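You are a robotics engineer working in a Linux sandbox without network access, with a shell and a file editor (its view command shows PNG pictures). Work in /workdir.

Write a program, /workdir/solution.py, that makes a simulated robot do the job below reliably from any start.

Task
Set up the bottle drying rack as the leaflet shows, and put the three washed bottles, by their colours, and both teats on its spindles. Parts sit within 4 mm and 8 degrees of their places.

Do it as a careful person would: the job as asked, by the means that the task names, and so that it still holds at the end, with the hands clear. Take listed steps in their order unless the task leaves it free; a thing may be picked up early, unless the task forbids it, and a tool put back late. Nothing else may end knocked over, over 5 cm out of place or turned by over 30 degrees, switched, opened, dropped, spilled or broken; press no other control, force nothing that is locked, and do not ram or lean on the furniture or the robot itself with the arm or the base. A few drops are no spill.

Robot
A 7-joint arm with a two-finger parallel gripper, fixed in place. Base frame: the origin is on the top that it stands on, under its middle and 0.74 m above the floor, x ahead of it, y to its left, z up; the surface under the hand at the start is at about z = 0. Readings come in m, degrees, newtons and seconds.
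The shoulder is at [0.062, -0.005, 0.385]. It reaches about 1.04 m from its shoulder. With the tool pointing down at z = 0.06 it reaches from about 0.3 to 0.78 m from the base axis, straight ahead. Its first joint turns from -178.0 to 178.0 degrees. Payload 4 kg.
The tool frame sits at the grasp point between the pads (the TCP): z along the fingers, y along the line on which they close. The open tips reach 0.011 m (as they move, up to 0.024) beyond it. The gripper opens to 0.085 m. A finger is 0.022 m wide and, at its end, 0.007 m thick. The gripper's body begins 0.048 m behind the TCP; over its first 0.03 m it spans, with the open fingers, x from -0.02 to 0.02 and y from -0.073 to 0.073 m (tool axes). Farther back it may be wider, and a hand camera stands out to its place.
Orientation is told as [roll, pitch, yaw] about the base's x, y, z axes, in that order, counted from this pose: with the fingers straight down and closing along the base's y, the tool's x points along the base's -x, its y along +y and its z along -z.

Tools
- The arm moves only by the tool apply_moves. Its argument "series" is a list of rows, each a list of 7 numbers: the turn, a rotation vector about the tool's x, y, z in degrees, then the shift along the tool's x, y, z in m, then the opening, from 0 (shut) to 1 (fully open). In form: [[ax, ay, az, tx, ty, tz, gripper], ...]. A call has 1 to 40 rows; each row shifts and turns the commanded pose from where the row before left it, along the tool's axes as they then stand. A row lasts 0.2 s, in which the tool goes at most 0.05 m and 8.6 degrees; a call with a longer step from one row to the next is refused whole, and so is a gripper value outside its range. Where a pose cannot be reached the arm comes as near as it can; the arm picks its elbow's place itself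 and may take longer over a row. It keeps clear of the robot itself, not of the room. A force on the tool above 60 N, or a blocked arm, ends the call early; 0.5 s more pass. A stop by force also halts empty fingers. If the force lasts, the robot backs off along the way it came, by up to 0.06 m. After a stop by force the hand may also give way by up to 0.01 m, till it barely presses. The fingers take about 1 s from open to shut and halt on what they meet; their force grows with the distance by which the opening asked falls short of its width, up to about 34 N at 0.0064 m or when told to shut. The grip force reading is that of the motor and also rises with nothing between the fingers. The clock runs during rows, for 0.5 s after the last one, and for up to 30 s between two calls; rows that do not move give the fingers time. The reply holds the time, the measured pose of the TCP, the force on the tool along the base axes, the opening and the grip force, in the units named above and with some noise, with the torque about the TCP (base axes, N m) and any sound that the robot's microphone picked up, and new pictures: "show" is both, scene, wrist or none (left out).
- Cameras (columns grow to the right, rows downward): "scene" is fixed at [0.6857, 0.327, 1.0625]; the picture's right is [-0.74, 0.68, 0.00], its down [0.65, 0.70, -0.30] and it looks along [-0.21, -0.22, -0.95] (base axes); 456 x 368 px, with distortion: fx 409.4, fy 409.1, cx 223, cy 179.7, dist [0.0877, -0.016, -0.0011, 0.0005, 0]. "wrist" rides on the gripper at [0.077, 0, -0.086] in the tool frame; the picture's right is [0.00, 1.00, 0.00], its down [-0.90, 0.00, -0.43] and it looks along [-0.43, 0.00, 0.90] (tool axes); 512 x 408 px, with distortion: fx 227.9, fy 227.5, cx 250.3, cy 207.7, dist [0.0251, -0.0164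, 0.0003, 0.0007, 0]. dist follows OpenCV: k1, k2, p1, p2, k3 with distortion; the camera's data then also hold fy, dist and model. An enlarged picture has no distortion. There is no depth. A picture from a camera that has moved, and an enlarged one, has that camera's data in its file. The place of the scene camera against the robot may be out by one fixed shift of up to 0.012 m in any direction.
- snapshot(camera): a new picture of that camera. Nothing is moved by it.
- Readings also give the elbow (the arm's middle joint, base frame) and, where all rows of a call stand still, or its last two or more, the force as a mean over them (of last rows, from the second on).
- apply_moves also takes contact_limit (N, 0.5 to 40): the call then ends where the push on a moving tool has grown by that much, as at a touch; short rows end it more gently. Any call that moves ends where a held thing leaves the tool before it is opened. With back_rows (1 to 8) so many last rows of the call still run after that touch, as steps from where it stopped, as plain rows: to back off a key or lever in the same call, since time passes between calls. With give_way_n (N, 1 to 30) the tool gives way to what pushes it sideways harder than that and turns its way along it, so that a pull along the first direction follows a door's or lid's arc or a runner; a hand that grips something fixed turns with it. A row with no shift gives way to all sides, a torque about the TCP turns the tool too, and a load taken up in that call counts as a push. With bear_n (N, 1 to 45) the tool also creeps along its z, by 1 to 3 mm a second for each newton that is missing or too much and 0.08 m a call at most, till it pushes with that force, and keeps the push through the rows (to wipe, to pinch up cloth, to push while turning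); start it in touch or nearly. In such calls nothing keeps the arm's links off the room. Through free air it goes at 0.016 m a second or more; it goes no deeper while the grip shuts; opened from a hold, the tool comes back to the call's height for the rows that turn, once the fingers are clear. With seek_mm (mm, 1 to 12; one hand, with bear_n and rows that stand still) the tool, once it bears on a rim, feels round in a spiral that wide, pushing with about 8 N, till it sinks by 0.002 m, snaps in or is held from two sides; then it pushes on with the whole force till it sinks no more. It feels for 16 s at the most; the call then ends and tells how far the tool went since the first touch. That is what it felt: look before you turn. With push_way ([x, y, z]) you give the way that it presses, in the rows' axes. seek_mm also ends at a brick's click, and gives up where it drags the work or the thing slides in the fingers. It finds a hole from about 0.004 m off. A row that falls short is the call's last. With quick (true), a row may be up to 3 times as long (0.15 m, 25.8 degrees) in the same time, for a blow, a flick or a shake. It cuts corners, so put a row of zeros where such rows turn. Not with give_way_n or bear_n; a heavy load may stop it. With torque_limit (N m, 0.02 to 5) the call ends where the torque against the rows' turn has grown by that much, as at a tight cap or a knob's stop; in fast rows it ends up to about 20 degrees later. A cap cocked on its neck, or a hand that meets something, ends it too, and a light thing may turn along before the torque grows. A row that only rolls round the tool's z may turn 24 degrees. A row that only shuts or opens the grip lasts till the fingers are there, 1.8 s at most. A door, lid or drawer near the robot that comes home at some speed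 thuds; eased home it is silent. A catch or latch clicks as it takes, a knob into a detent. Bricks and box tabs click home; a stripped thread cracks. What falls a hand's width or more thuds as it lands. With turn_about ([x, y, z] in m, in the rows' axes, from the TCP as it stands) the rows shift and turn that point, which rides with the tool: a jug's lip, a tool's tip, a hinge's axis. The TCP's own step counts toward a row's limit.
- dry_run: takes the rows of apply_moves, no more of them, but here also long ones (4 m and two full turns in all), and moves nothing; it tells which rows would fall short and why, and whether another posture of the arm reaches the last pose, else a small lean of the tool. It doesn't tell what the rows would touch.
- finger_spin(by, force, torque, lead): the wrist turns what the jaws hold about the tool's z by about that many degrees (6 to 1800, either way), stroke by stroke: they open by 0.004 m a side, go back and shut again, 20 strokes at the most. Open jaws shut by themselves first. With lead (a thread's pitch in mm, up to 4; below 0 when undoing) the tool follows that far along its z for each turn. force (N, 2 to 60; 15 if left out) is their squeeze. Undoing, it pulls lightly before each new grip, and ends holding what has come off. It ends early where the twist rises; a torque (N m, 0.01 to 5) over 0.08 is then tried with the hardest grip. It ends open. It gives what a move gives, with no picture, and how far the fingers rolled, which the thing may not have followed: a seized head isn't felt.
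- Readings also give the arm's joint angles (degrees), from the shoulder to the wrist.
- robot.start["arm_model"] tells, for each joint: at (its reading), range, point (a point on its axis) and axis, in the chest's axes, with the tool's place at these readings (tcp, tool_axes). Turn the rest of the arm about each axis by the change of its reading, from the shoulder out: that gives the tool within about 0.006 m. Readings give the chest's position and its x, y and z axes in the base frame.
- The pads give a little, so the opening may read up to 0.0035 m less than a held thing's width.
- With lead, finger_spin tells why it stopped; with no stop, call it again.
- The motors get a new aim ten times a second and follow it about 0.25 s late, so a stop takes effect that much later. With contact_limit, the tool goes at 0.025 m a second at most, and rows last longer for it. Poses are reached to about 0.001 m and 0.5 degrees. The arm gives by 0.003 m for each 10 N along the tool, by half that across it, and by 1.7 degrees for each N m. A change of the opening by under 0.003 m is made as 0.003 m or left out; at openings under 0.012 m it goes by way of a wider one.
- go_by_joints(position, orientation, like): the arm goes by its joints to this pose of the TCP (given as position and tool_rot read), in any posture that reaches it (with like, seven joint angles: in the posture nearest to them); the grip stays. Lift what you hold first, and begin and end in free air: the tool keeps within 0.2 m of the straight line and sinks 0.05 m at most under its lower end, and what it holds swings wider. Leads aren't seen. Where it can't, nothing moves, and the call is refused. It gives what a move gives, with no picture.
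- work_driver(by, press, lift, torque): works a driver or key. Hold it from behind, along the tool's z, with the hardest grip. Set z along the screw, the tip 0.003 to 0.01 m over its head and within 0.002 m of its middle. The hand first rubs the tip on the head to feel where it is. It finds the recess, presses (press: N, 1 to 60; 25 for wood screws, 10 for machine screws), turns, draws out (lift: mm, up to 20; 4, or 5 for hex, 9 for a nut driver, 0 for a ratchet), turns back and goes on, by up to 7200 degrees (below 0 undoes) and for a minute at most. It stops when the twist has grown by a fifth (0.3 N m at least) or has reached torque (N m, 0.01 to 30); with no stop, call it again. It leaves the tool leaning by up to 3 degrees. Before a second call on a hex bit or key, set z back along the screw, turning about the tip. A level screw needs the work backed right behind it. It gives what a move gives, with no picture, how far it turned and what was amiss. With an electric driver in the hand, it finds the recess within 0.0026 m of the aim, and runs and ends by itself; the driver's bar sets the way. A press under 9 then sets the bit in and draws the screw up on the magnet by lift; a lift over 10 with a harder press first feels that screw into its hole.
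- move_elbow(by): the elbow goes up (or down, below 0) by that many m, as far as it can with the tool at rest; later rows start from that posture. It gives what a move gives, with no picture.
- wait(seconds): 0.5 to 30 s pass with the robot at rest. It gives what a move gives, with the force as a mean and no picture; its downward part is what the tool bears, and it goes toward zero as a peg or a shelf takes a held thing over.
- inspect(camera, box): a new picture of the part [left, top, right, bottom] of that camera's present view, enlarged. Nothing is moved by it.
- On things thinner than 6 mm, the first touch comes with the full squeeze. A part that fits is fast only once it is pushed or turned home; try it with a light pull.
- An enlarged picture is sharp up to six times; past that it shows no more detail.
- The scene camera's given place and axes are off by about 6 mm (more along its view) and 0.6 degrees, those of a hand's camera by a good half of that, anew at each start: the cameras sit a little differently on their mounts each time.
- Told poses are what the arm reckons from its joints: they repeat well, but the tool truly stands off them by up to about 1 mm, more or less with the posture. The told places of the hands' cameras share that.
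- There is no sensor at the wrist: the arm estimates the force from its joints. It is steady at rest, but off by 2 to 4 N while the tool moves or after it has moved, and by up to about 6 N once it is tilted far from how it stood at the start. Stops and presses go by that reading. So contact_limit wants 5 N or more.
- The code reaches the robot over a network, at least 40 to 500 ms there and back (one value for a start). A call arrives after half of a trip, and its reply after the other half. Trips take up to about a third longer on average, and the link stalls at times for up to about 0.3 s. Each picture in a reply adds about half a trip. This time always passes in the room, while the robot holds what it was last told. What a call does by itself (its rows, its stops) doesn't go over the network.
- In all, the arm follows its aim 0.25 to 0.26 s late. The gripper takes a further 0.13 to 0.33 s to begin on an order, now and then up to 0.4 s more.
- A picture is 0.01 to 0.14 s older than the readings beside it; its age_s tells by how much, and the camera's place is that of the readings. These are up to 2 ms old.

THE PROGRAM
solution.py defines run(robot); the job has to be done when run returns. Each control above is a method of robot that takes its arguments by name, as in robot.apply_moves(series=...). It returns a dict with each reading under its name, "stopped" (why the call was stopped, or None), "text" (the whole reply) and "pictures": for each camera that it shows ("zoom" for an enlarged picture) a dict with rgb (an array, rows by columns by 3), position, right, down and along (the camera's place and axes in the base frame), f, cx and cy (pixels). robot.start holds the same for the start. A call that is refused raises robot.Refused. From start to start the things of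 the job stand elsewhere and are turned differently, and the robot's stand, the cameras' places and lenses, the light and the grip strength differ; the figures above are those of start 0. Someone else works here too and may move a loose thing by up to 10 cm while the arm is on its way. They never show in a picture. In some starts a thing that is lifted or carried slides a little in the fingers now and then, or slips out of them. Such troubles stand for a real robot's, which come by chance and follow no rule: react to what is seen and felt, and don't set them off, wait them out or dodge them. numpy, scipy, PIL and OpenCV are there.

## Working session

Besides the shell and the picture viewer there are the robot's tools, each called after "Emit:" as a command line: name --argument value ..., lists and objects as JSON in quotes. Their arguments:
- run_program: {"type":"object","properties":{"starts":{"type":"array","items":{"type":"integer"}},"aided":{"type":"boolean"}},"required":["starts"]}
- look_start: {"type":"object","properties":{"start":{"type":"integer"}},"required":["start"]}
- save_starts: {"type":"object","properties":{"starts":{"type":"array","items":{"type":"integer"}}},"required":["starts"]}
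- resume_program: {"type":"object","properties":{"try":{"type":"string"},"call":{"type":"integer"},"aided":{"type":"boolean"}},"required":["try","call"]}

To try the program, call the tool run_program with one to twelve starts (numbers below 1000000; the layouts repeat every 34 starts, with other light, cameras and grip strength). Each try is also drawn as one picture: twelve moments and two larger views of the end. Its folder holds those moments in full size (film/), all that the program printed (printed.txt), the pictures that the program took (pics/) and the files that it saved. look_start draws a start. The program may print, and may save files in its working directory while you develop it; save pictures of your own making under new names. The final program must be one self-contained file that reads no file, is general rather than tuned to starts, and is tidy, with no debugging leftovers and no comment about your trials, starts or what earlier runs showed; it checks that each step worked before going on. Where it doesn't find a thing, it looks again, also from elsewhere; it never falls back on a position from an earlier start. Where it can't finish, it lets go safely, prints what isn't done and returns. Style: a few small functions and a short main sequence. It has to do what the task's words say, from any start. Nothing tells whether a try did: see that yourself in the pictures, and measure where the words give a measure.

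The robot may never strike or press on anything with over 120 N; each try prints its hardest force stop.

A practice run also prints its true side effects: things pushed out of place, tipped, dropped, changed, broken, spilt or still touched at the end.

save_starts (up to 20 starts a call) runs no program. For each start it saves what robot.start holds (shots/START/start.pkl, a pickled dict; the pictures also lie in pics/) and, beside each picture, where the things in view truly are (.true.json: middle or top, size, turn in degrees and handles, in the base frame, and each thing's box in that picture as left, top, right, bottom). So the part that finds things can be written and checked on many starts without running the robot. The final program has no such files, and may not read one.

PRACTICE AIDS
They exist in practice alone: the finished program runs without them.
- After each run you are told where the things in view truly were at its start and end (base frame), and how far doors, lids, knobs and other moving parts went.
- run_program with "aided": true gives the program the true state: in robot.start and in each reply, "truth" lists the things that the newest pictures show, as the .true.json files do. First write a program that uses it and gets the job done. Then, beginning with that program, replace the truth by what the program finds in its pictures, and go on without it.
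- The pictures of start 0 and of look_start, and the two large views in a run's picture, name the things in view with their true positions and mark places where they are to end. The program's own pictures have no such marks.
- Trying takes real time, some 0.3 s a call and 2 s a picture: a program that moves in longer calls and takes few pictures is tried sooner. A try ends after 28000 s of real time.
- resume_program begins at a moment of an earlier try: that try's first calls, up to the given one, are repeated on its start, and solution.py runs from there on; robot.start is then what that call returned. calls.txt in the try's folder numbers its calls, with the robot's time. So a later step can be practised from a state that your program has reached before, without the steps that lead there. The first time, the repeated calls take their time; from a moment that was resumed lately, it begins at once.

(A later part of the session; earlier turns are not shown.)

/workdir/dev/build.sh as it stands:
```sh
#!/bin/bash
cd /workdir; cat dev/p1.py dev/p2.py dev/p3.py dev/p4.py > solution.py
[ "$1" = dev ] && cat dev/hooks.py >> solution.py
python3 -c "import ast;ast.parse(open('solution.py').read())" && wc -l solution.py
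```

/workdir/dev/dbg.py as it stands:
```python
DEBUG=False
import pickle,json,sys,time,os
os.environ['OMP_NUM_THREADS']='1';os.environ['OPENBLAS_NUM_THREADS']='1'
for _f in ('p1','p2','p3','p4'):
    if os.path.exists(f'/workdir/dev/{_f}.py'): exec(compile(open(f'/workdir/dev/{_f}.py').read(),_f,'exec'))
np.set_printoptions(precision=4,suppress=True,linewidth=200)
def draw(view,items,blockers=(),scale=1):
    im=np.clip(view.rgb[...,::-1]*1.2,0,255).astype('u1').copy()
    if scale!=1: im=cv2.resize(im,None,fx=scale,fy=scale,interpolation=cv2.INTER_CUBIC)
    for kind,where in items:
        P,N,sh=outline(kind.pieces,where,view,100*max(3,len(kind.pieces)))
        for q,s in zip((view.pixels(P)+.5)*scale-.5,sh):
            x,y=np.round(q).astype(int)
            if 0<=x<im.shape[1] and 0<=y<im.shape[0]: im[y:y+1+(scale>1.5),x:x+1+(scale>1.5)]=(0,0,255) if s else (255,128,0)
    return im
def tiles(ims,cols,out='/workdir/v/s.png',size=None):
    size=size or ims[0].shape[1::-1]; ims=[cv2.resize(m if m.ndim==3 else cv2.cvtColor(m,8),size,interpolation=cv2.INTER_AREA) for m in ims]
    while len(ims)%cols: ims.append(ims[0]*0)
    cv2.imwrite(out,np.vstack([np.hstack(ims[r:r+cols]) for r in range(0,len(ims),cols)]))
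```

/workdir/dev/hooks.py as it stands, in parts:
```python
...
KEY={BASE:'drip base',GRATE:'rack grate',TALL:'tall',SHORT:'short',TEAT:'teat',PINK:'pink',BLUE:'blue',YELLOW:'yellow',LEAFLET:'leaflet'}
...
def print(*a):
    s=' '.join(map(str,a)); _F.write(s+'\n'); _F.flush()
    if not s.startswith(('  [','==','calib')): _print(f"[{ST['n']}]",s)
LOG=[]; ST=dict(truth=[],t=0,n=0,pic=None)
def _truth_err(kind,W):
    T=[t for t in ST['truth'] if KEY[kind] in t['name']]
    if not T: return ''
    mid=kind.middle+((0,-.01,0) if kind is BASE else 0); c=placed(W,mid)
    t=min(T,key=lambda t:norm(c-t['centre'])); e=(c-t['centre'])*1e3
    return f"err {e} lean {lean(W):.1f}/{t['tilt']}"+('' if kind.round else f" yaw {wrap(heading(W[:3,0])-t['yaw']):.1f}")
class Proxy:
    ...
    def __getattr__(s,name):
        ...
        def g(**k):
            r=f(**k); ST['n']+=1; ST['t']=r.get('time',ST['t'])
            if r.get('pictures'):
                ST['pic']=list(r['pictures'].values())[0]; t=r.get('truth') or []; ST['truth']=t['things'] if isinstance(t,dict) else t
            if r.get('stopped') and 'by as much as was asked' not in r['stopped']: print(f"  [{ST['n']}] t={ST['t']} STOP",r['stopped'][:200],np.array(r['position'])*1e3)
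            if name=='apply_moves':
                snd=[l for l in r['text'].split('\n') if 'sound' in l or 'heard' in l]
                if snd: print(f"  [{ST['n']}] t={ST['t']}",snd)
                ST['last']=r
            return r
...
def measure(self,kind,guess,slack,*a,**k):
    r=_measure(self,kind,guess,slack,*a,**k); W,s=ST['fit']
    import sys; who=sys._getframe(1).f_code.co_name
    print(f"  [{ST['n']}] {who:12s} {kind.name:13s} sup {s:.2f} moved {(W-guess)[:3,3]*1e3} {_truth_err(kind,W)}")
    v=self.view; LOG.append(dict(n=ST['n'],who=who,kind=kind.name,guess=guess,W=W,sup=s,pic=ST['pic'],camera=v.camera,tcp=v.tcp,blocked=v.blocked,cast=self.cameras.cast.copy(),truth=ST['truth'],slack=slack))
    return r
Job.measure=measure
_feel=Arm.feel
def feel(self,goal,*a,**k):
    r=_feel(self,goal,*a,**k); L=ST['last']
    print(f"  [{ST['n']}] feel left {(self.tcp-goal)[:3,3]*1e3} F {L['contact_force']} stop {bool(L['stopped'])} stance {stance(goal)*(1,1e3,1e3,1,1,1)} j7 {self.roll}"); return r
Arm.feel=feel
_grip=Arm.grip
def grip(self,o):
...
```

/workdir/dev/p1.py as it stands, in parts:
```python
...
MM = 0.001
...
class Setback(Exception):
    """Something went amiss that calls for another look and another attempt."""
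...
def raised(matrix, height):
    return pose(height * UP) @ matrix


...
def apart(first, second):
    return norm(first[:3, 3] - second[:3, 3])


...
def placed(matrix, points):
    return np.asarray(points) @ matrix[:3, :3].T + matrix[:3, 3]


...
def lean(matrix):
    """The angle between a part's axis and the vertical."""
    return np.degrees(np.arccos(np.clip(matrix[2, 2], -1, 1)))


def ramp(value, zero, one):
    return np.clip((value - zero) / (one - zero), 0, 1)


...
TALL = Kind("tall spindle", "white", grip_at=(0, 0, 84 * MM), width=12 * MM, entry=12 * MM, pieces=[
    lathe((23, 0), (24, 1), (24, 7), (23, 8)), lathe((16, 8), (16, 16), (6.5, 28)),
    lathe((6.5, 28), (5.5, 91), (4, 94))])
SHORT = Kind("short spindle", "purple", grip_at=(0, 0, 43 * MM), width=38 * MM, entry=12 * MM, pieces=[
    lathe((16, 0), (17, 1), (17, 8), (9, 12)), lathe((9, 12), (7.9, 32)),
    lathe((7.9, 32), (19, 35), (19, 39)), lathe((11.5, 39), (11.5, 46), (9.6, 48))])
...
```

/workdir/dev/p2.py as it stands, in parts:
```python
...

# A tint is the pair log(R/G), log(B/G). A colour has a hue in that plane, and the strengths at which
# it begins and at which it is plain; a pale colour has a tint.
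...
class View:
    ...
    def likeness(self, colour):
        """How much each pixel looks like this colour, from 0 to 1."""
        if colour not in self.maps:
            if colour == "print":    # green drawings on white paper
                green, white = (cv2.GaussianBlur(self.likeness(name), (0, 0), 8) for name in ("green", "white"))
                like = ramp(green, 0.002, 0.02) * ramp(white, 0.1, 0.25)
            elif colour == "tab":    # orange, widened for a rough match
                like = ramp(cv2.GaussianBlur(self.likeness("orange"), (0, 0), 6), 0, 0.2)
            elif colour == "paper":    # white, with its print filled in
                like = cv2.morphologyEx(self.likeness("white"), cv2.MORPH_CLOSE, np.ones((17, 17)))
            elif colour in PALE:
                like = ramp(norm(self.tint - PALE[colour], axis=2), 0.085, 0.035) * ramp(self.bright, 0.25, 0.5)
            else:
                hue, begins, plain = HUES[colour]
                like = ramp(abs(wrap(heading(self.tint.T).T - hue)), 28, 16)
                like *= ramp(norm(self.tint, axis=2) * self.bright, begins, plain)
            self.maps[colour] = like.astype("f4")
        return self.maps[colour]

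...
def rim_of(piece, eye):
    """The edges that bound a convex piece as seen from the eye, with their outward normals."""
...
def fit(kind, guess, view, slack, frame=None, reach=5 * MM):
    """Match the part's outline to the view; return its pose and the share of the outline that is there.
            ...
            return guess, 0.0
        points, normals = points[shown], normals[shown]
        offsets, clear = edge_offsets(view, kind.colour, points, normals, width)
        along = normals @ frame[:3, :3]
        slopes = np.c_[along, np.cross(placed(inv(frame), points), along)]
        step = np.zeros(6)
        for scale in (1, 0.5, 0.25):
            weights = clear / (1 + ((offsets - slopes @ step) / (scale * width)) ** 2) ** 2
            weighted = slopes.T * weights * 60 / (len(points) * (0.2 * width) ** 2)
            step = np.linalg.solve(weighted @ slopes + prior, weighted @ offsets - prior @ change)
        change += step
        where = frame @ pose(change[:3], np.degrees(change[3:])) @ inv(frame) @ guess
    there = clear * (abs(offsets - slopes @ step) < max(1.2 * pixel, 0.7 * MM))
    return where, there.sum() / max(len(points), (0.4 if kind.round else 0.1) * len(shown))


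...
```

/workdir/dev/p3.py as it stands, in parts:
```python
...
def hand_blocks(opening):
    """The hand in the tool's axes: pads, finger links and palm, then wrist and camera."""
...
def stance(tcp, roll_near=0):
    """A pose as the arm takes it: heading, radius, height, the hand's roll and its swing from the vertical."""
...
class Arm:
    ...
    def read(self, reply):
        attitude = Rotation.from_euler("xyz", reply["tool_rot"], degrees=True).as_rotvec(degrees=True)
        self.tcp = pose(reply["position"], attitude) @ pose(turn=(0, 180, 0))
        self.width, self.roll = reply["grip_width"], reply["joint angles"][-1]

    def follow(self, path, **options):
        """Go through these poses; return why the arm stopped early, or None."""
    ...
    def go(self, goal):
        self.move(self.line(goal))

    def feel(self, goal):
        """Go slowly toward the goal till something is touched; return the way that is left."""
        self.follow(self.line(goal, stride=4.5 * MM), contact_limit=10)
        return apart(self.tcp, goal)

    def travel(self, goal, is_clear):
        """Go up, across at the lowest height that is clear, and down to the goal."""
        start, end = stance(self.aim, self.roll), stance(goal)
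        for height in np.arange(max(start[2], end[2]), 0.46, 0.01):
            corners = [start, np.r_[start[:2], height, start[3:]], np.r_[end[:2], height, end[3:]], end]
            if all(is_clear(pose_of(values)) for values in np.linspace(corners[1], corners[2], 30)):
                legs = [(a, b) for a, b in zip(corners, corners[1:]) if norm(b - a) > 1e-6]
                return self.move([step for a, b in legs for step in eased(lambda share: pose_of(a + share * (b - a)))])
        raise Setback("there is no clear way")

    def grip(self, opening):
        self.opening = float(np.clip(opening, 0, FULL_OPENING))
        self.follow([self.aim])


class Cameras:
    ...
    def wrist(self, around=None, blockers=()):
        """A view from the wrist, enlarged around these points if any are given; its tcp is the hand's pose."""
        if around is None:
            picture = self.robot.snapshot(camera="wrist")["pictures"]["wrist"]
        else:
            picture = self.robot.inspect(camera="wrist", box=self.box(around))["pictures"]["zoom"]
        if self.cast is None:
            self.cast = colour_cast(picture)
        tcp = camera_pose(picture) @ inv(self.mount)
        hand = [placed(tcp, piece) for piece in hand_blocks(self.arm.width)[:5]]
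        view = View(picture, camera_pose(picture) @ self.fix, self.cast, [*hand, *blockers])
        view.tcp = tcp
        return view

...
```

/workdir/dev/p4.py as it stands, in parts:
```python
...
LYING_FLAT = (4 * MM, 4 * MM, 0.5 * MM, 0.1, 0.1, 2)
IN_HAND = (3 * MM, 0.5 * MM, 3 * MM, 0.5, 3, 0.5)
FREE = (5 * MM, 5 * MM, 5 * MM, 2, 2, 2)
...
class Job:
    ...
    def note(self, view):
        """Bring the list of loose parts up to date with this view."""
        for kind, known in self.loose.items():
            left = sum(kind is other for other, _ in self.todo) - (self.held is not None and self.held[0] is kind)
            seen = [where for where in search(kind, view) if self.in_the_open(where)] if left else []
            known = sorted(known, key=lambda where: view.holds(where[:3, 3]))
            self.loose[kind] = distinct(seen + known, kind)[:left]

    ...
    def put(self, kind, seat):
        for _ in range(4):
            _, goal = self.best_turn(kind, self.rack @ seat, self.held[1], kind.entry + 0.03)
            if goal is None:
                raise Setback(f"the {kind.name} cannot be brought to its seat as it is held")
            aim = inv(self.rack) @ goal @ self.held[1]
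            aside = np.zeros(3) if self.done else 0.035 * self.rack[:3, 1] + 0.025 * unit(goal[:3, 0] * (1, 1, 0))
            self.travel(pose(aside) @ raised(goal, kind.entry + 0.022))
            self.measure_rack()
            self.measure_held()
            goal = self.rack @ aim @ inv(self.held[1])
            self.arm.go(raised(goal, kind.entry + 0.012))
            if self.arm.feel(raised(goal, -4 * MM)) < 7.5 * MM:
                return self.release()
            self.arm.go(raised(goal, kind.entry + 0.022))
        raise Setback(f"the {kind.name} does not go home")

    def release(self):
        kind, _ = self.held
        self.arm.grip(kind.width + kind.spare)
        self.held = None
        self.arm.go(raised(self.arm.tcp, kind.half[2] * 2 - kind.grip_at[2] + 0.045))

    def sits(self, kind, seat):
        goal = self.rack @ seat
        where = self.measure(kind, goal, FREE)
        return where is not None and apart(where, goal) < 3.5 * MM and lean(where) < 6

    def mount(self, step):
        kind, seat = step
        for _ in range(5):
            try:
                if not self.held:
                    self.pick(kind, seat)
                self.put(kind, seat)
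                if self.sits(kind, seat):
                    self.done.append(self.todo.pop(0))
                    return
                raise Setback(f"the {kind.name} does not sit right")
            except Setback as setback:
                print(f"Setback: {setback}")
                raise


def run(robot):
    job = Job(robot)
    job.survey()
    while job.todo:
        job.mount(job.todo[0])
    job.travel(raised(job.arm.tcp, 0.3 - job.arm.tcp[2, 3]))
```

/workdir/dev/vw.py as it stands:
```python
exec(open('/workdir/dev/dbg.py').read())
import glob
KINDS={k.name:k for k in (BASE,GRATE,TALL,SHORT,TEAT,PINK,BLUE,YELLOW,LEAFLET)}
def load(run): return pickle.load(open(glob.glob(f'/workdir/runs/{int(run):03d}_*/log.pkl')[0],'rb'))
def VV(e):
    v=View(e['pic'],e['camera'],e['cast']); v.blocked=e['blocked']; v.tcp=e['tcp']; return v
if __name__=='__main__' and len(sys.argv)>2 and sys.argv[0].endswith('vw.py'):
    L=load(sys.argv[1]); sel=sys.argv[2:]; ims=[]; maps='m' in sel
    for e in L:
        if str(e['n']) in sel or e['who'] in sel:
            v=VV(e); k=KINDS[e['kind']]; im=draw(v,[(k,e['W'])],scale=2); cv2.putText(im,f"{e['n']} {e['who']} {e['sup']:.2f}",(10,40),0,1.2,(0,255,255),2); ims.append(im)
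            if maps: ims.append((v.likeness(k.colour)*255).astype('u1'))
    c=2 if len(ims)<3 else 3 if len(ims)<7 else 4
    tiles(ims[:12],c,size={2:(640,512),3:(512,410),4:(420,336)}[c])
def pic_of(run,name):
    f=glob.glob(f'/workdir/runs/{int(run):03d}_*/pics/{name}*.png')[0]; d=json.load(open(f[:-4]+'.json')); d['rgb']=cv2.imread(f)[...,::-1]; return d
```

View /workdir/v/s.png

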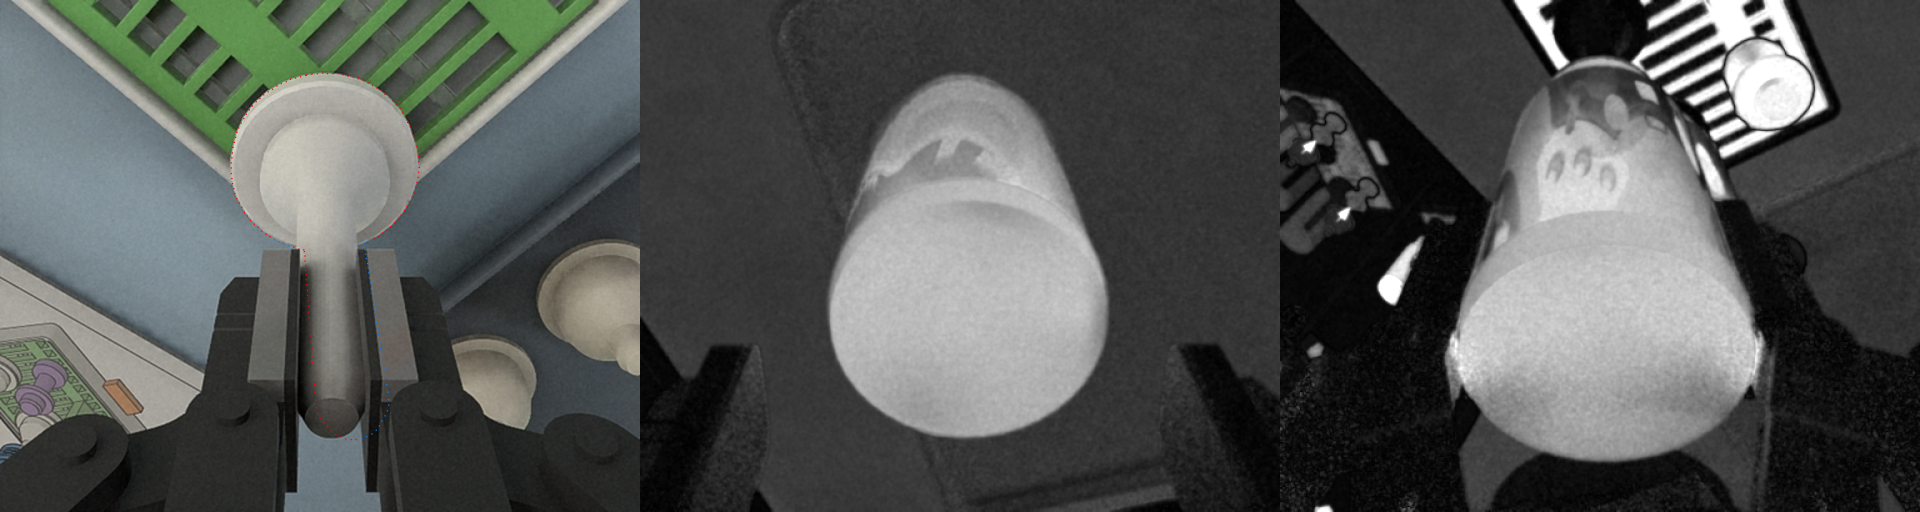

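```bash
cd /workdir && python3 - <<'E'
q=open('dev/p2.py').read()
a=q.index('# A tint is'); b=q.index('PALE = ')
q=q[:a]+'''# A tint is the pair log(R/G), log(B/G). A pale colour has a tint. The others have a hue in that plane,
# the strengths at which they begin and at which they are plain, and the brightness under which they fade.
HUES = {"green": (-127, 0.05, 0.5, 1), "yellow": (-80, 0.12, 0.5, 0.25), "orange": (-50, 0.15, 0.5, 0.25),
        "pink": (22, 0.05, 0.25, 0.25), "purple": (60, 0.1, 0.45, 0.25), "blue": (132, 0.17, 0.36, 0.2)}
'''+q[b:]
q=q.replace('hue, begins, plain = HUES','hue, begins, plain, dim = HUES').replace('norm(self.tint, axis=2) * self.bright,','norm(self.tint, axis=2) * ramp(self.bright, 0, dim),')
q=q.replace('weights * 60 /','weights * 25 /')
open('dev/p2.py','w').write(q)
q=open('dev/p3.py').read()
q=q.replace('hand_blocks(self.arm.width)[:5]]','''hand_blocks(self.arm.width)[:5] + hand_blocks(self.arm.width - 6 * MM)[:2]]''')
q=q.replace('''    def travel(self, goal, is_clear):''','''    def feel_round(self):
        """Bear down and feel round in a small spiral till the part sinks."""
        self.follow([self.aim] * 2, bear_n=12, seek_mm=3, push_way=(-self.aim[2, :3]).tolist())
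        self.aim = self.tcp

    def travel(self, goal, is_clear):''')
open('dev/p3.py','w').write(q)
q=open('dev/p4.py').read()
q=q.replace('IN_HAND = (3 * MM, 0.5 * MM, 3 * MM, 0.5, 3, 0.5)','IN_HAND = (3 * MM, 1 * MM, 3 * MM, 0.2, 1, 0.3)')
q=q.replace('''            if self.arm.feel(raised(goal, -4 * MM)) < 7.5 * MM:
                return self.release()
''','''            self.arm.feel(raised(goal, -4 * MM))
            if 4 * MM < self.arm.tcp[2, 3] - goal[2, 3] < 15 * MM and kind in (TALL, SHORT):
                self.arm.feel_round()
            if self.arm.tcp[2, 3] - goal[2, 3] < 4 * MM:
                return self.release()
''')
q=q.replace('''        return where is not None and apart(where, goal) < 3.5 * MM and lean(where) < 6''','''        return where is not None and norm(placed(where - goal, kind.middle)) < 3.5 * MM and lean(where) < 6''')
q=q.replace('''                print(f"Setback: {setback}")
                raise
''','''                print(f"Setback: {setback}")
                self.recover()
        raise Setback("gave up")

    def recover(self):
        if self.held and abs(self.arm.width - self.held[0].width) > 5 * MM:
            self.held = None
        if not self.held:
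            self.arm.grip(max(self.arm.opening, self.arm.width + 14 * MM))
        self.arm.go(raised(self.arm.tcp, 0.05))
        self.note(self.cameras.wrist())
''')
open('dev/p4.py','w').write(q)
h=open('dev/hooks.py').read()
h=h.replace("    v=self.view; LOG","""    v=self.view
    if who=='measure_held':
        T=[t for t in ST['truth'] if KEY[kind] in t['name']]; c=placed(guess,kind.middle)
        if T:
            t=min(T,key=lambda t:norm(c-t['centre'])); d=(t['centre']-c)@v.tcp[:3,:3]*1e3
            if norm(d)>3 or t['tilt']>2: print('slide',kind.name,d,'tilt',t['tilt'],'fit',_truth_err(kind,W),'%.2f'%s)
    LOG""")
h=h.replace("_grip=Arm.grip","""_fr=Arm.feel_round
def feel_round(self):
    z=self.tcp.copy(); _fr(self); print('seek',(self.tcp-z)[:3,3]*1e3,ST['last']['stopped'])
Arm.feel_round=feel_round
_grip=Arm.grip""")
h=h.replace("""print(f"  [{ST['n']}] t={ST['t']} STOP",""","""print(f"t={ST['t']} STOP",""")
open('dev/hooks.py','w').write(h)
E
python3 dev/t6.py scene | grep "bottle\|short\|base"; cat > dev/re.py <<'E'
exec(open('/workdir/dev/vw.py').read())
L=load(sys.argv[1])
for e in L:
    if e['who'] in sys.argv[2:]:
        k=KINDS[e['kind']]; v=VV(e); w=k.width-.006
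        if e['who']=='measure_held': v.blocked=v.blocked+[rim_of(placed(v.tcp,p),v.eye) for p in hand_blocks(w)[:2]]
        fr=v.tcp if e['who']=='measure_held' else None; sl=IN_HAND if fr is not None else e['slack']
        W,s=fit(k,e['guess'],v,sl,fr); W,s=fit(k,W,v,sl,fr,reach=.002); H=inv(v.tcp)@W
        print(e['n'],k.name,'%.2f'%s,'grip pt',(placed(H,k.grip_at)*1e3).round(1),'axis',np.degrees(H[:2,2]).round(1),'lean %.1f'%lean(W))
E
mv dev/re.py dev/refit.py; python3 dev/refit.py 12 measure_held; dev/build.sh dev
```

```text
drip base 0.24s miss [] false [] err 0.024
short spindle 0.05s miss [] false [] err 0.025
pink bottle 0.04s miss [] false [] err 0.037
blue bottle 0.03s miss [11, 12] false [] err 0.027
yellow bottle 0.03s miss [8, 11, 13] false [] err 0.024
25 grate 0.99 grip pt [0.  0.8 0.9] axis [-0.1  0. ] lean 0.1
42 tall spindle 0.87 grip pt [0.9 0.8 0.1] axis [0.9 0. ] lean 0.6
59 tall spindle 0.82 grip pt [ 2.5  0.9 -0.4] axis [ 1. -0.] lean 0.4
76 tall spindle 0.93 grip pt [ 1.1  0.9 -0.2] axis [ 0.6 -0. ] lean 0.6
93 short spindle 0.97 grip pt [-0.9  0.9  0.4] axis [0.  0.2] lean 0.6
99 short spindle 0.97 grip pt [-0.9  1.   0.4] axis [0.1 0.3] lean 0.4
105 short spindle 0.96 grip pt [-0.9  1.   0.4] axis [0.1 0.3] lean 0.1
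122 short spindle 1.00 grip pt [ 0.6  1.  -0.8] axis [-0.1  0.4] lean 0.3
139 pink bottle 0.99 grip pt [-1.9  1.1  3.9] axis [25.7  0.1] lean 0.5
156 blue bottle 0.61 grip pt [-2.1  0.4 -0.1] axis [-1.4 -0. ] lean 1.6
914 solution.py
```

Emit:
run_program --starts '[0,13,3,10]' --aided true

```text
start 0: the program ran to its end; ended at 224 s after 119 calls; force stops 0; side effects: rack stub0 is still touched; picture: runs/013_start0/film.png
truly, at the start (base frame, m): white drip base middle [0.498, -0.021, 0.013], turned 134.0 degrees; green rack grate middle [0.722, -0.213, 0.022], turned -135.0 degrees; tall white spindle middle [0.428, 0.211, 0.051], turned 134.0 degrees; tall white spindle middle [0.373, 0.158, 0.051], turned 134.0 degrees; tall white spindle middle [0.318, 0.105, 0.051], turned 134.0 degrees; short purple spindle middle [0.701, -0.07, 0.028], turned 135.0 degrees; short purple spindle middle [0.663, -0.108, 0.028], turned 135.0 degrees; washed pink bottle middle [0.308, 0.225, 0.058], turned 134.0 degrees; washed blue bottle middle [0.254, 0.172, 0.058], turned 134.0 degrees; washed yellow bottle middle [0.308, 0.33, 0.054], turned 73.0 degrees; washed silicone teat middle [0.623, -0.148, 0.025], turned 135.0 degrees; washed silicone teat middle [0.581, -0.19, 0.025], turned 135.0 degrees; bottle rack leaflet middle [0.363, -0.281, 0.133], turned 147.0 degrees; grate tray middle [0.691, -0.182, 0.007], turned 135.0 degrees
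truly, at the end (base frame, m): white drip base middle [0.5, -0.019, 0.013], turned 136.0 degrees; green rack grate middle [0.492, -0.026, 0.031], turned 136.0 degrees; tall white spindle middle [0.473, -0.045, 0.068], turned 135.0 degrees; tall white spindle middle [0.42, 0.007, 0.068], turned 150.0 degrees; tall white spindle middle [0.526, -0.097, 0.068], turned 148.0 degrees; short purple spindle middle [0.561, -0.048, 0.129], turned 135.0 degrees; short purple spindle middle [0.559, -0.045, 0.045], turned -128.0 degrees; washed pink bottle middle [0.308, 0.225, 0.058], turned 134.0 degrees; washed blue bottle middle [0.254, 0.172, 0.058], turned 134.0 degrees; washed yellow bottle middle [0.308, 0.33, 0.054], turned 73.0 degrees; washed silicone teat middle [0.623, -0.148, 0.025], turned 135.0 degrees; washed silicone teat middle [0.581, -0.19, 0.025], turned 135.0 degrees; grate tray middle [0.691, -0.182, 0.007], turned 135.0 degrees; bottle rack leaflet middle [0.363, -0.281, 0.133], turned 147.0 degrees; washed bottle tray middle [0.34, 0.192, 0.007], turned 134.0 degrees
[51] seek [ -0.6  -2.1 -11.6] None
[103] seek [ -5.2   2.7 -10.3] None
[105] Setback: the arm fell short
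[118] Setback: the arm fell short
[119] .py", line 821, in mount
    self.recover()
    ~~~~~~~~~~~~^^
  File "solution.py", line 829, in recover
    self.arm.go(raised(self.arm.tcp, 0.05))
    ~~~~~~~~~~~^^^^^^^^^^^^^^^^^^^^^^^^^^^^
  File "solution.py", line 486, in go
    self.move(self.line(goal))
    ~~~~~~~~~^^^^^^^^^^^^^^^^^
  File "solution.py", line 483, in move
    raise Setback(stopped)
<run_path>.Setback: the arm fell short

[119] end t 223.6 calls 119

start 13: the program ran to its end; ended at 386 s after 205 calls; force stops 0; side effects: none; picture: runs/013_start13/film.png
truly, at the start (base frame, m): white drip base middle [0.495, -0.082, 0.013], turned 135.0 degrees; green rack grate middle [0.722, -0.283, 0.022], turned -135.0 degrees; tall white spindle middle [0.426, 0.12, 0.051], turned 135.0 degrees; tall white spindle middle [0.372, 0.067, 0.051], turned 135.0 degrees; tall white spindle middle [0.318, 0.013, 0.051], turned 135.0 degrees; short purple spindle middle [0.701, -0.14, 0.028], turned 135.0 degrees; short purple spindle middle [0.663, -0.179, 0.028], turned 135.0 degrees; washed pink bottle middle [0.306, 0.132, 0.058], turned 135.0 degrees; washed blue bottle middle [0.245, 0.069, 0.058], turned -138.0 degrees; washed yellow bottle middle [0.262, 0.231, 0.054], turned 25.0 degrees; washed silicone teat middle [0.623, -0.218, 0.025], turned 135.0 degrees; washed silicone teat middle [0.581, -0.261, 0.025], turned 135.0 degrees; bottle rack leaflet middle [0.408, -0.346, 0.133], turned 128.0 degrees; grate tray middle [0.691, -0.252, 0.007], turned 135.0 degrees; washed bottle tray middle [0.338, 0.101, 0.007], turned 135.0 degrees
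truly, at the end (base frame, m): white drip base middle [0.495, -0.082, 0.013], turned 135.0 degrees; green rack grate middle [0.487, -0.089, 0.031], turned 135.0 degrees; tall white spindle middle [0.468, -0.108, 0.068], turned 150.0 degrees; tall white spindle middle [0.415, -0.055, 0.068], turned 149.0 degrees; tall white spindle middle [0.519, -0.161, 0.068], turned 150.0 degrees; short purple spindle middle [0.554, -0.11, 0.045], turned 136.0 degrees; short purple spindle middle [0.467, -0.022, 0.045], turned 165.0 degrees; washed pink bottle middle [0.519, -0.162, 0.083], turned 89.0 degrees; washed blue bottle middle [0.469, -0.109, 0.083], turned 85.0 degrees; washed yellow bottle middle [0.414, -0.053, 0.083], turned 84.0 degrees; washed silicone teat middle [0.555, -0.11, 0.081], turned -180.0 degrees; washed silicone teat middle [0.581, -0.261, 0.025], turned 135.0 degrees; bottle rack leaflet middle [0.408, -0.346, 0.133], turned 128.0 degrees
[25] slide grate [-0.2 -0.2  3.9] tilt 0 fit err [-0.3 -0.6 -1.1] lean 0.5/0 yaw -0.5 0.98
[127] slide pink bottle [1.  0.  5.1] tilt 0 fit err [-0.7 -0.4  0.4] lean 0.2/0 0.90
[175] t=333.2 STOP stopped in row 1: the held thing left the tool; the commanded pose is now the measured one [ 623.4 -219.    32.9]
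[175] Setback: the fingers did not close on the teat
[195] Setback: the teat does not sit right
[203] Setback: the arm fell short
[205] .py", line 821, in mount
    self.recover()
    ~~~~~~~~~~~~^^
  File "solution.py", line 829, in recover
    self.arm.go(raised(self.arm.tcp, 0.05))
    ~~~~~~~~~~~^^^^^^^^^^^^^^^^^^^^^^^^^^^^
  File "solution.py", line 486, in go
    self.move(self.line(goal))
    ~~~~~~~~~^^^^^^^^^^^^^^^^^
  File "solution.py", line 483, in move
    raise Setback(stopped)
<run_path>.Setback: the arm fell short

[205] end t 385.9 calls 205

start 3: the program ran to its end; ended at 121 s after 65 calls; force stops 0; side effects: rack peg2 is still touched; picture: runs/013_start3/film.png
truly, at the start (base frame, m): white drip base middle [0.448, -0.356, 0.013], turned -2.0 degrees; green rack grate middle [0.139, -0.36, 0.022], turned 90.0 degrees; tall white spindle middle [0.634, -0.436, 0.051], turned 0.0 degrees; tall white spindle middle [0.634, -0.36, 0.051], turned 0.0 degrees; tall white spindle middle [0.634, -0.284, 0.051], turned 0.0 degrees; short purple spindle middle [0.255, -0.446, 0.028], turned 0.0 degrees; short purple spindle middle [0.255, -0.392, 0.028], turned 0.0 degrees; washed pink bottle middle [0.839, -0.399, 0.054], turned -11.0 degrees; washed blue bottle middle [0.727, -0.284, 0.058], turned 0.0 degrees; washed yellow bottle middle [0.727, -0.436, 0.058], turned 0.0 degrees; washed silicone teat middle [0.255, -0.336, 0.025], turned 0.0 degrees; washed silicone teat middle [0.255, -0.276, 0.025], turned 0.0 degrees; bottle rack leaflet middle [0.542, -0.071, 0.133], turned -2.0 degrees; washed bottle tray middle [0.682, -0.36, 0.007], turned 0.0 degrees
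truly, at the end (base frame, m): white drip base middle [0.448, -0.356, 0.013], turned -2.0 degrees; green rack grate middle [0.447, -0.345, 0.031], turned -2.0 degrees; tall white spindle middle [0.301, -0.305, 0.026], turned 103.0 degrees; tall white spindle middle [0.634, -0.36, 0.051], turned 0.0 degrees; tall white spindle middle [0.372, -0.315, 0.138], turned -138.0 degrees; short purple spindle middle [0.255, -0.446, 0.028], turned 0.0 degrees; short purple spindle middle [0.255, -0.392, 0.028], turned 0.0 degrees; washed pink bottle middle [0.839, -0.399, 0.054], turned -11.0 degrees; washed blue bottle middle [0.727, -0.284, 0.058], turned 0.0 degrees; washed yellow bottle middle [0.727, -0.436, 0.058], turned 0.0 degrees; washed silicone teat middle [0.255, -0.336, 0.025], turned 0.0 degrees; washed silicone teat middle [0.255, -0.276, 0.025], turned 0.0 degrees; grate tray middle [0.183, -0.36, 0.007], turned 0.0 degrees; bottle rack leaflet middle [0.542, -0.071, 0.133], turned -2.0 degrees; washed bottle tray middle [0.682, -0.36, 0.007], turned 0.0 degrees
[45] t=86.5 STOP stopped in row 2: it sank and bears again, or is held from two sides; the commanded pose is now the measured one [ 375.6 -316.9  107.8]
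[45] seek [ -2.7   2.9 -12.1] stopped in row 2: it sank and bears again, or is held from two sides; the commanded pose is now the measured one
[48] Setback: the tall spindle does not sit right
[64] Setback: the arm fell short
[65] .py", line 821, in mount
    self.recover()
    ~~~~~~~~~~~~^^
  File "solution.py", line 829, in recover
    self.arm.go(raised(self.arm.tcp, 0.05))
    ~~~~~~~~~~~^^^^^^^^^^^^^^^^^^^^^^^^^^^^
  File "solution.py", line 486, in go
    self.move(self.line(goal))
    ~~~~~~~~~^^^^^^^^^^^^^^^^^
  File "solution.py", line 483, in move
    raise Setback(stopped)
<run_path>.Setback: the arm fell short

[65] end t 120.4 calls 65

start 10: the program ran to its end; ended at 391 s after 230 calls; force stops 0; side effects: none; picture: runs/013_start10/film.png
truly, at the start (base frame, m): white drip base middle [0.292, 0.398, 0.013], turned 95.0 degrees; green rack grate middle [0.31, 0.089, 0.022], turned 180.0 degrees; tall white spindle middle [0.423, 0.599, 0.051], turned 91.0 degrees; tall white spindle middle [0.347, 0.598, 0.051], turned 91.0 degrees; tall white spindle middle [0.271, 0.597, 0.051], turned 91.0 degrees; short purple spindle middle [0.396, 0.205, 0.028], turned 90.0 degrees; short purple spindle middle [0.342, 0.205, 0.028], turned 90.0 degrees; washed pink bottle middle [0.35, 0.678, 0.058], turned 25.0 degrees; washed blue bottle middle [0.27, 0.69, 0.058], turned 91.0 degrees; washed yellow bottle middle [0.422, 0.692, 0.058], turned 91.0 degrees; washed silicone teat middle [0.286, 0.205, 0.025], turned 90.0 degrees; washed silicone teat middle [0.226, 0.205, 0.025], turned 90.0 degrees; bottle rack leaflet middle [0.009, 0.467, 0.133], turned 86.0 degrees
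truly, at the end (base frame, m): white drip base middle [0.293, 0.398, 0.013], turned 95.0 degrees; green rack grate middle [0.284, 0.399, 0.031], turned 95.0 degrees; tall white spindle middle [0.252, 0.471, 0.068], turned 140.0 degrees; tall white spindle middle [0.264, 0.323, 0.068], turned -128.0 degrees; tall white spindle middle [0.258, 0.397, 0.068], turned 171.0 degrees; short purple spindle middle [0.312, 0.463, 0.045], turned 108.0 degrees; short purple spindle middle [0.322, 0.34, 0.045], turned 50.0 degrees; washed pink bottle middle [0.265, 0.323, 0.083], turned 43.0 degrees; washed blue bottle middle [0.259, 0.396, 0.083], turned 79.0 degrees; washed yellow bottle middle [0.252, 0.471, 0.083], turned 110.0 degrees; washed silicone teat middle [0.324, 0.339, 0.081], turned 80.0 degrees; washed silicone teat middle [0.226, 0.205, 0.025], turned 90.0 degrees; washed bottle tray middle [0.346, 0.646, 0.007], turned 91.0 degrees; bottle rack leaflet middle [0.009, 0.467, 0.133], turned 86.0 degrees; grate tray middle [0.31, 0.132, 0.007], turned 90.0 degrees
[97] t=174.9 STOP stopped in row 2: it sank and bears again, or is held from two sides; the commanded pose is now the measured one [323.7 339.   64.3]
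[97] seek [ -0.3  -0.9 -10.8] stopped in row 2: it sank and bears again, or is held from two sides; the commanded pose is now the measured one
[200] Setback: the fingers did not close on the teat
[213] t=370.7 STOP stopped in row 2: the held thing left the tool; the commanded pose is now the measured one [228.1 205.1  46.4]
[213] Setback: stopped in row 2: the held thing left the tool; the commanded pose is now the measured one
[218] slide teat [-32.1 120.3  28.7] tilt 0 fit err [-19.5 122.9  27.8] lean 0.3/0 0.07
[218] Setback: the teat is not in the fingers as it was
[223] slide teat [-31.5 119.6  29. ] tilt 0 fit err [ -4.9 121.2  27.2] lean 0.3/0 0.25
[223] Setback: the teat is not in the fingers as it was
[228] slide teat [-32.  119.7  28.6] tilt 0 fit err [-20.7 122.7  28.2] lean 0.3/0 0.06
[228] Setback: the teat is not in the fingers as it was
[230] File "solution.py", line 837, in run
    job.mount(job.todo[0])
    ~~~~~~~~~^^^^^^^^^^^^^
  File "solution.py", line 904, in mount
    print(f"== {step[0].name} t={ST['t']} call {ST['n']}"); return _mount(self,step)
                                                                   ~~~~~~^^^^^^^^^^^
  File "solution.py", line 822, in mount
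    raise Setback("gave up")
<run_path>.Setback: gave up

[230] end t 390.7 calls 230
```

```bash
cd /workdir && f(){ awk -F'[][]' -v a=$2 -v b=$3 '{n=$2+0; if(n>0) c=n; if(c>=a&&c<=b) print}' runs/$1/dev.txt | cut -c1-135; }; echo S0; f 013_start0 49 52; f 013_start0 98 106; echo S3; grep calib runs/013_start3/dev.txt | tail -1; f 013_start3 36 48; f 013_start3 58 64; echo S13;  f 013_start13 168 203; echo S10; f 013_start10 194 213; python3 dev/vw.py 13 0 2>/dev/null; ls runs/013_start3/film | head -20
```

```text
S0
  [50] feel left [ 0.5 -0.7 16. ] F [-1.0, -2.5, -1.6] stop True stance [-11.9 475.   99.9  -4.5   0.   -1.2] j7 9.7
seek [ -0.6  -2.1 -11.6] None
  [52] grip 26.4 0.2
  [99] measure_rack grate         sup 0.82 moved [0.3 0.4 0. ] err [ 1.1  1.3 -0.4] lean 0.1/0 yaw -0.4
  [100] measure_held short spindle sup 0.96 moved [1.2 0.3 0.5] err [ 0.6  0.2 -0.4] lean 0.4/0
  [102] feel left [ 0.  -0.2 14.4] F [1.4, -1.9, -1.4] stop True stance [ -5.4 504.1  59.1   5.2  -0.2   0.3] j7 8.5
seek [ -5.2   2.7 -10.3] None
  [104] grip 52.4 0.0
Setback: the arm fell short
  [106] grip 66.4 0.0
S3
calib [2.62, 1.2, 7.3, 0.15, -0.12, 0.4, 2.42, -4.31, 0.11] std 0.27
  [36] pick         tall spindle  sup 0.98 moved [ 0.  -0.6 -0.4] err [ 0.3 -1.1 -0.6] lean 0.2/0
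  [38] feel left [ 0.9 -0.3  1. ] F [0.2, 1.3, 2.0] stop False stance [-37.3 721.7  89.4 -52.9   0.1  -9.9] j7 -39.7
  [39] grip 12.1 38.6
  [41] measure_rack grate         sup 0.89 moved [ 0.5 -2.9  0. ] err [ 1.1 -2.2  0. ] lean 0.0/0 yaw 0.3
  [42] measure_held tall spindle  sup 0.95 moved [-0.4 -0.6  0.5] err [ 1.2 -2.1  0.4] lean 0.5/0
  [44] feel left [ 0.6 -0.2 16. ] F [0.3, 0.8, 3.8] stop True stance [-45.2 450.6 103.9  -2.4  -0.  -11.1] j7 47.9
  [46] grip 26.4 0.0
  [48] sits         tall spindle  sup 0.88 moved [-1.9  1.6  0.4] err [ 1.  -1.3  0.4] lean 1.3/0
Setback: the tall spindle does not sit right
  [59] feel left [ 0.5  0.4 -0.7] F [0.4, 0.3, 3.5] stop False stance [-26.3 641.6  88.4 116.5  -0.1   0. ] j7 120.9
  [60] grip 12.1 38.8
  [62] measure_rack grate         sup 0.99 moved [-1.3  2.5 -0.5] err [ 1.8 -1.7 -0.5] lean 0.0/0 yaw 0.5
  [63] measure_held tall spindle  sup 0.87 moved [ 1.  -2.  -0.4] err [ 2.2 -2.7 -0. ] lean 0.1/1
Setback: the arm fell short
.py", line 821, in mount
    self.recover()
    ~~~~~~~~~~~~^^
  File "solution.py", line 829, in recover
    self.arm.go(raised(self.arm.tcp, 0.05))
    ~~~~~~~~~~~^^^^^^^^^^^^^^^^^^^^^^^^^^^^
  File "solution.py", line 486, in go
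    self.move(self.line(goal))
    ~~~~~~~~~^^^^^^^^^^^^^^^^^
  File "solution.py", line 483, in move
    raise Setback(stopped)
<run_path>.Setback: the arm fell short

end t 120.4 calls 65
S13
  [169] approach     teat          sup 1.00 moved [2.  0.5 4.5] err [-0.2 -1.   2. ] lean 0.0/0
  [170] grip 51.2 0.0
  [172] pick         teat          sup 1.00 moved [ 0.3  0.1 -0.4] err [ 0.1 -0.9  1.6] lean 0.0/0
  [174] feel left [0.1 0.1 0.1] F [0.1, 0.3, 0.1] stop False stance [-21.2 604.2  33.1   5.9  -0.   -0. ] j7 18.7
  [175] grip 43.2 0.0
Setback: the fingers did not close on the teat
  [181] approach     teat          sup 1.00 moved [2.2 0.3 4.2] err [-0.5 -0.8  1.7] lean 0.0/0
  [182] grip 50.7 0.1
  [184] pick         teat          sup 1.00 moved [ 0.2  0.1 -0.2] err [-0.3 -0.7  1.4] lean 0.0/0
  [186] feel left [0.3 0.5 0.5] F [0.6, -0.7, -0.1] stop False stance [-21.3 604.   32.9   6.   -0.   -0. ] j7 18.3
  [187] grip 34.8 1.7
  [189] measure_rack grate         sup 0.95 moved [-0.1  1.6 -0.7] err [-0.9 -0.2 -0.8] lean 0.2/0 yaw -0.6
  [190] measure_held teat          sup 0.94 moved [-2.7 -1.3 -2.6] err [-2.  -0.7 -1.8] lean 0.9/0
  [192] feel left [1.  0.6 3. ] F [-1.4, -1.0, 4.2] stop False stance [-12.5 506.6  86.1  42.   -0.1  -0.7] j7 47.9
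  [193] grip 51.5 0.0
  [195] sits         teat          sup 0.93 moved [2.1 0.2 3. ] err [ 0.1 -0.   1.7] lean 0.3/0
Setback: the teat does not sit right
  [196] grip 65.5 0.0
Setback: the arm fell short
S10
  [194] approach     teat          sup 1.00 moved [0.3 0.2 3.2] err [ 1.3 -0.2  0.7] lean 0.0/0
  [195] grip 51.7 0.1
  [197] pick         teat          sup 0.98 moved [0.4 0.  0.6] err [ 1.6 -0.2  1.3] lean 0.0/0
  [199] feel left [ 0.6  0.5 -0.9] F [-1.9, -1.8, 0.0] stop False stance [ 50.7 264.7  32.8 -36.2   0.   -0. ] j7 -24.1
Setback: the fingers did not close on the teat
  [201] grip 45.6 0.0
  [206] approach     teat          sup 1.00 moved [ 1.1 -1.2  3.5] err [ 0.9 -0.4  1. ] lean 0.0/0
  [207] grip 51.7 0.0
  [209] pick         teat          sup 0.99 moved [1.  0.2 0.1] err [ 1.9 -0.2  1.1] lean 0.0/0
  [211] feel left [ 0.6  0.4 -0.5] F [-0.9, -0.3, -1.6] stop False stance [ 50.7 264.8  32.6 -36.2   0.   -0. ] j7 -23.5
00_0s.png
01_5s.png
02_16s.png
03_30s.png
04_42s.png
05_52s.png
06_59s.png
07_72s.png
08_87s.png
09_100s.png
10_111s.png
11_121s.png
```

```bash
cd /workdir && cat > dev/x5.py <<'E'
def run(robot):
    a=Arm(robot); print(robot.start['joint angles'],stance(a.tcp))
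    r=robot.apply_moves(series=[[0,0,0,0,0,0,0]]*2); print(r['position'],r['joint angles'])
    T=a.tcp
    for dz in (-0.01,0.05):
        rows=[[0,0,0,*(T[:3,:3].T@(0,0,dz/3)),0]]*3
        print(robot.dry_run(series=np.array(rows).tolist())['text'][:600])
        r=robot.apply_moves(series=np.array(rows).tolist()); print(r['text'][:700])
E
cat dev/p1.py dev/p2.py dev/p3.py dev/x5.py > solution.py; grep -n "^6[2-5] " runs/013_start3/calls.txt
```

```text
62:62 116.9 s inspect
63:63 117.5 s inspect
64:64 119.0 s apply_moves
65:65 120.4 s apply_moves
```

Emit:
resume_program --try "013_start3" --call 61 --aided true

```text
start 3: the program ran to its end; ended at 121 s after 5 calls; force stops 0; side effects: rack peg2 is still touched; picture: runs/014_start3/film.png
truly, at the start (base frame, m): white drip base middle [0.448, -0.356, 0.013], turned -2.0 degrees; green rack grate middle [0.139, -0.36, 0.022], turned 90.0 degrees; tall white spindle middle [0.634, -0.436, 0.051], turned 0.0 degrees; tall white spindle middle [0.634, -0.36, 0.051], turned 0.0 degrees; tall white spindle middle [0.634, -0.284, 0.051], turned 0.0 degrees; short purple spindle middle [0.255, -0.446, 0.028], turned 0.0 degrees; short purple spindle middle [0.255, -0.392, 0.028], turned 0.0 degrees; washed pink bottle middle [0.839, -0.399, 0.054], turned -11.0 degrees; washed blue bottle middle [0.727, -0.284, 0.058], turned 0.0 degrees; washed yellow bottle middle [0.727, -0.436, 0.058], turned 0.0 degrees; washed silicone teat middle [0.255, -0.336, 0.025], turned 0.0 degrees; washed silicone teat middle [0.255, -0.276, 0.025], turned 0.0 degrees; bottle rack leaflet middle [0.542, -0.071, 0.133], turned -2.0 degrees; washed bottle tray middle [0.682, -0.36, 0.007], turned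 0.0 degrees
truly, at the end (base frame, m): white drip base middle [0.448, -0.356, 0.013], turned -2.0 degrees; green rack grate middle [0.447, -0.345, 0.031], turned -2.0 degrees; tall white spindle middle [0.347, -0.307, 0.073], turned 47.0 degrees; tall white spindle middle [0.634, -0.36, 0.051], turned 0.0 degrees; tall white spindle middle [0.376, -0.319, 0.142], turned -138.0 degrees; short purple spindle middle [0.255, -0.446, 0.028], turned 0.0 degrees; short purple spindle middle [0.255, -0.392, 0.028], turned 0.0 degrees; washed pink bottle middle [0.839, -0.399, 0.054], turned -11.0 degrees; washed blue bottle middle [0.727, -0.284, 0.058], turned 0.0 degrees; washed yellow bottle middle [0.727, -0.436, 0.058], turned 0.0 degrees; washed silicone teat middle [0.255, -0.336, 0.025], turned 0.0 degrees; washed silicone teat middle [0.255, -0.276, 0.025], turned 0.0 degrees; grate tray middle [0.183, -0.36, 0.007], turned 0.0 degrees; bottle rack leaflet middle [0.542, -0.071, 0.133], turned -2.0 degrees; washed bottle tray middle [0.682, -0.36, 0.007], turned 0.0 degrees
[-19.9, 44.4, 38.7, 106.1, -39.8, 43.3, 33.0] [-4.49553005e+01  4.53184874e-01  1.43000000e-01 -2.74469946e+00
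 -6.92943059e-15 -6.00000000e-01]
[0.3806, -0.32, 0.143] [-19.9, 44.4, 38.7, 106.2, -39.8, 43.2, 33.0]
every row is in reach
time: 119.2
position: [0.3835, -0.3227, 0.1407]
tool_rot: [-0.2, 1.0, 132.3]
contact_force: [6.6, 0.7, 21.5]
ft_torque: [-0.44, 0.04, 0.08]
grip_width: 0.0121
gripper_force: 38.9
joint angles: [-20.3, 44.7, 38.2, 105.8, -40.3, 42.8, 33.3]
elbow: [0.3382, -0.1101, 0.6811]
joints allow a turn about the tool's z of: [230.0, -230.0]
chest position: [-0.0001, 0.0001, 0.3847]
chest axes: [[1.0, 0.0, 0.0003], [0.0, 1.0, -0.0002], [-0.0003, 0.0002, 1.0]]
every row is in reach
time: 120.6
position: [0.3776, -0.3191, 0.1783]
tool_rot: [0.3, 0.0, 132.5]
contact_force: [0.3, 1.5, 2.3]
ft_torque: [-0.19, 0.07, 0.07]
grip_width: 0.0121
gripper_force: 38.9
joint angles: [-17.5, 41.2, 42.6, 104.8, -36.1, 48.5, 30.4]
elbow: [0.3249, -0.0909, 0.6989]
joints allow a turn about the tool's z of: [230.0, -230.0]
chest position: [0.0, -0.0, 0.3847]
chest axes: [[1.0, 0.0, 0.0], [0.0, 1.0, 0.0], [0.0, 0.0, 1.0]]
```

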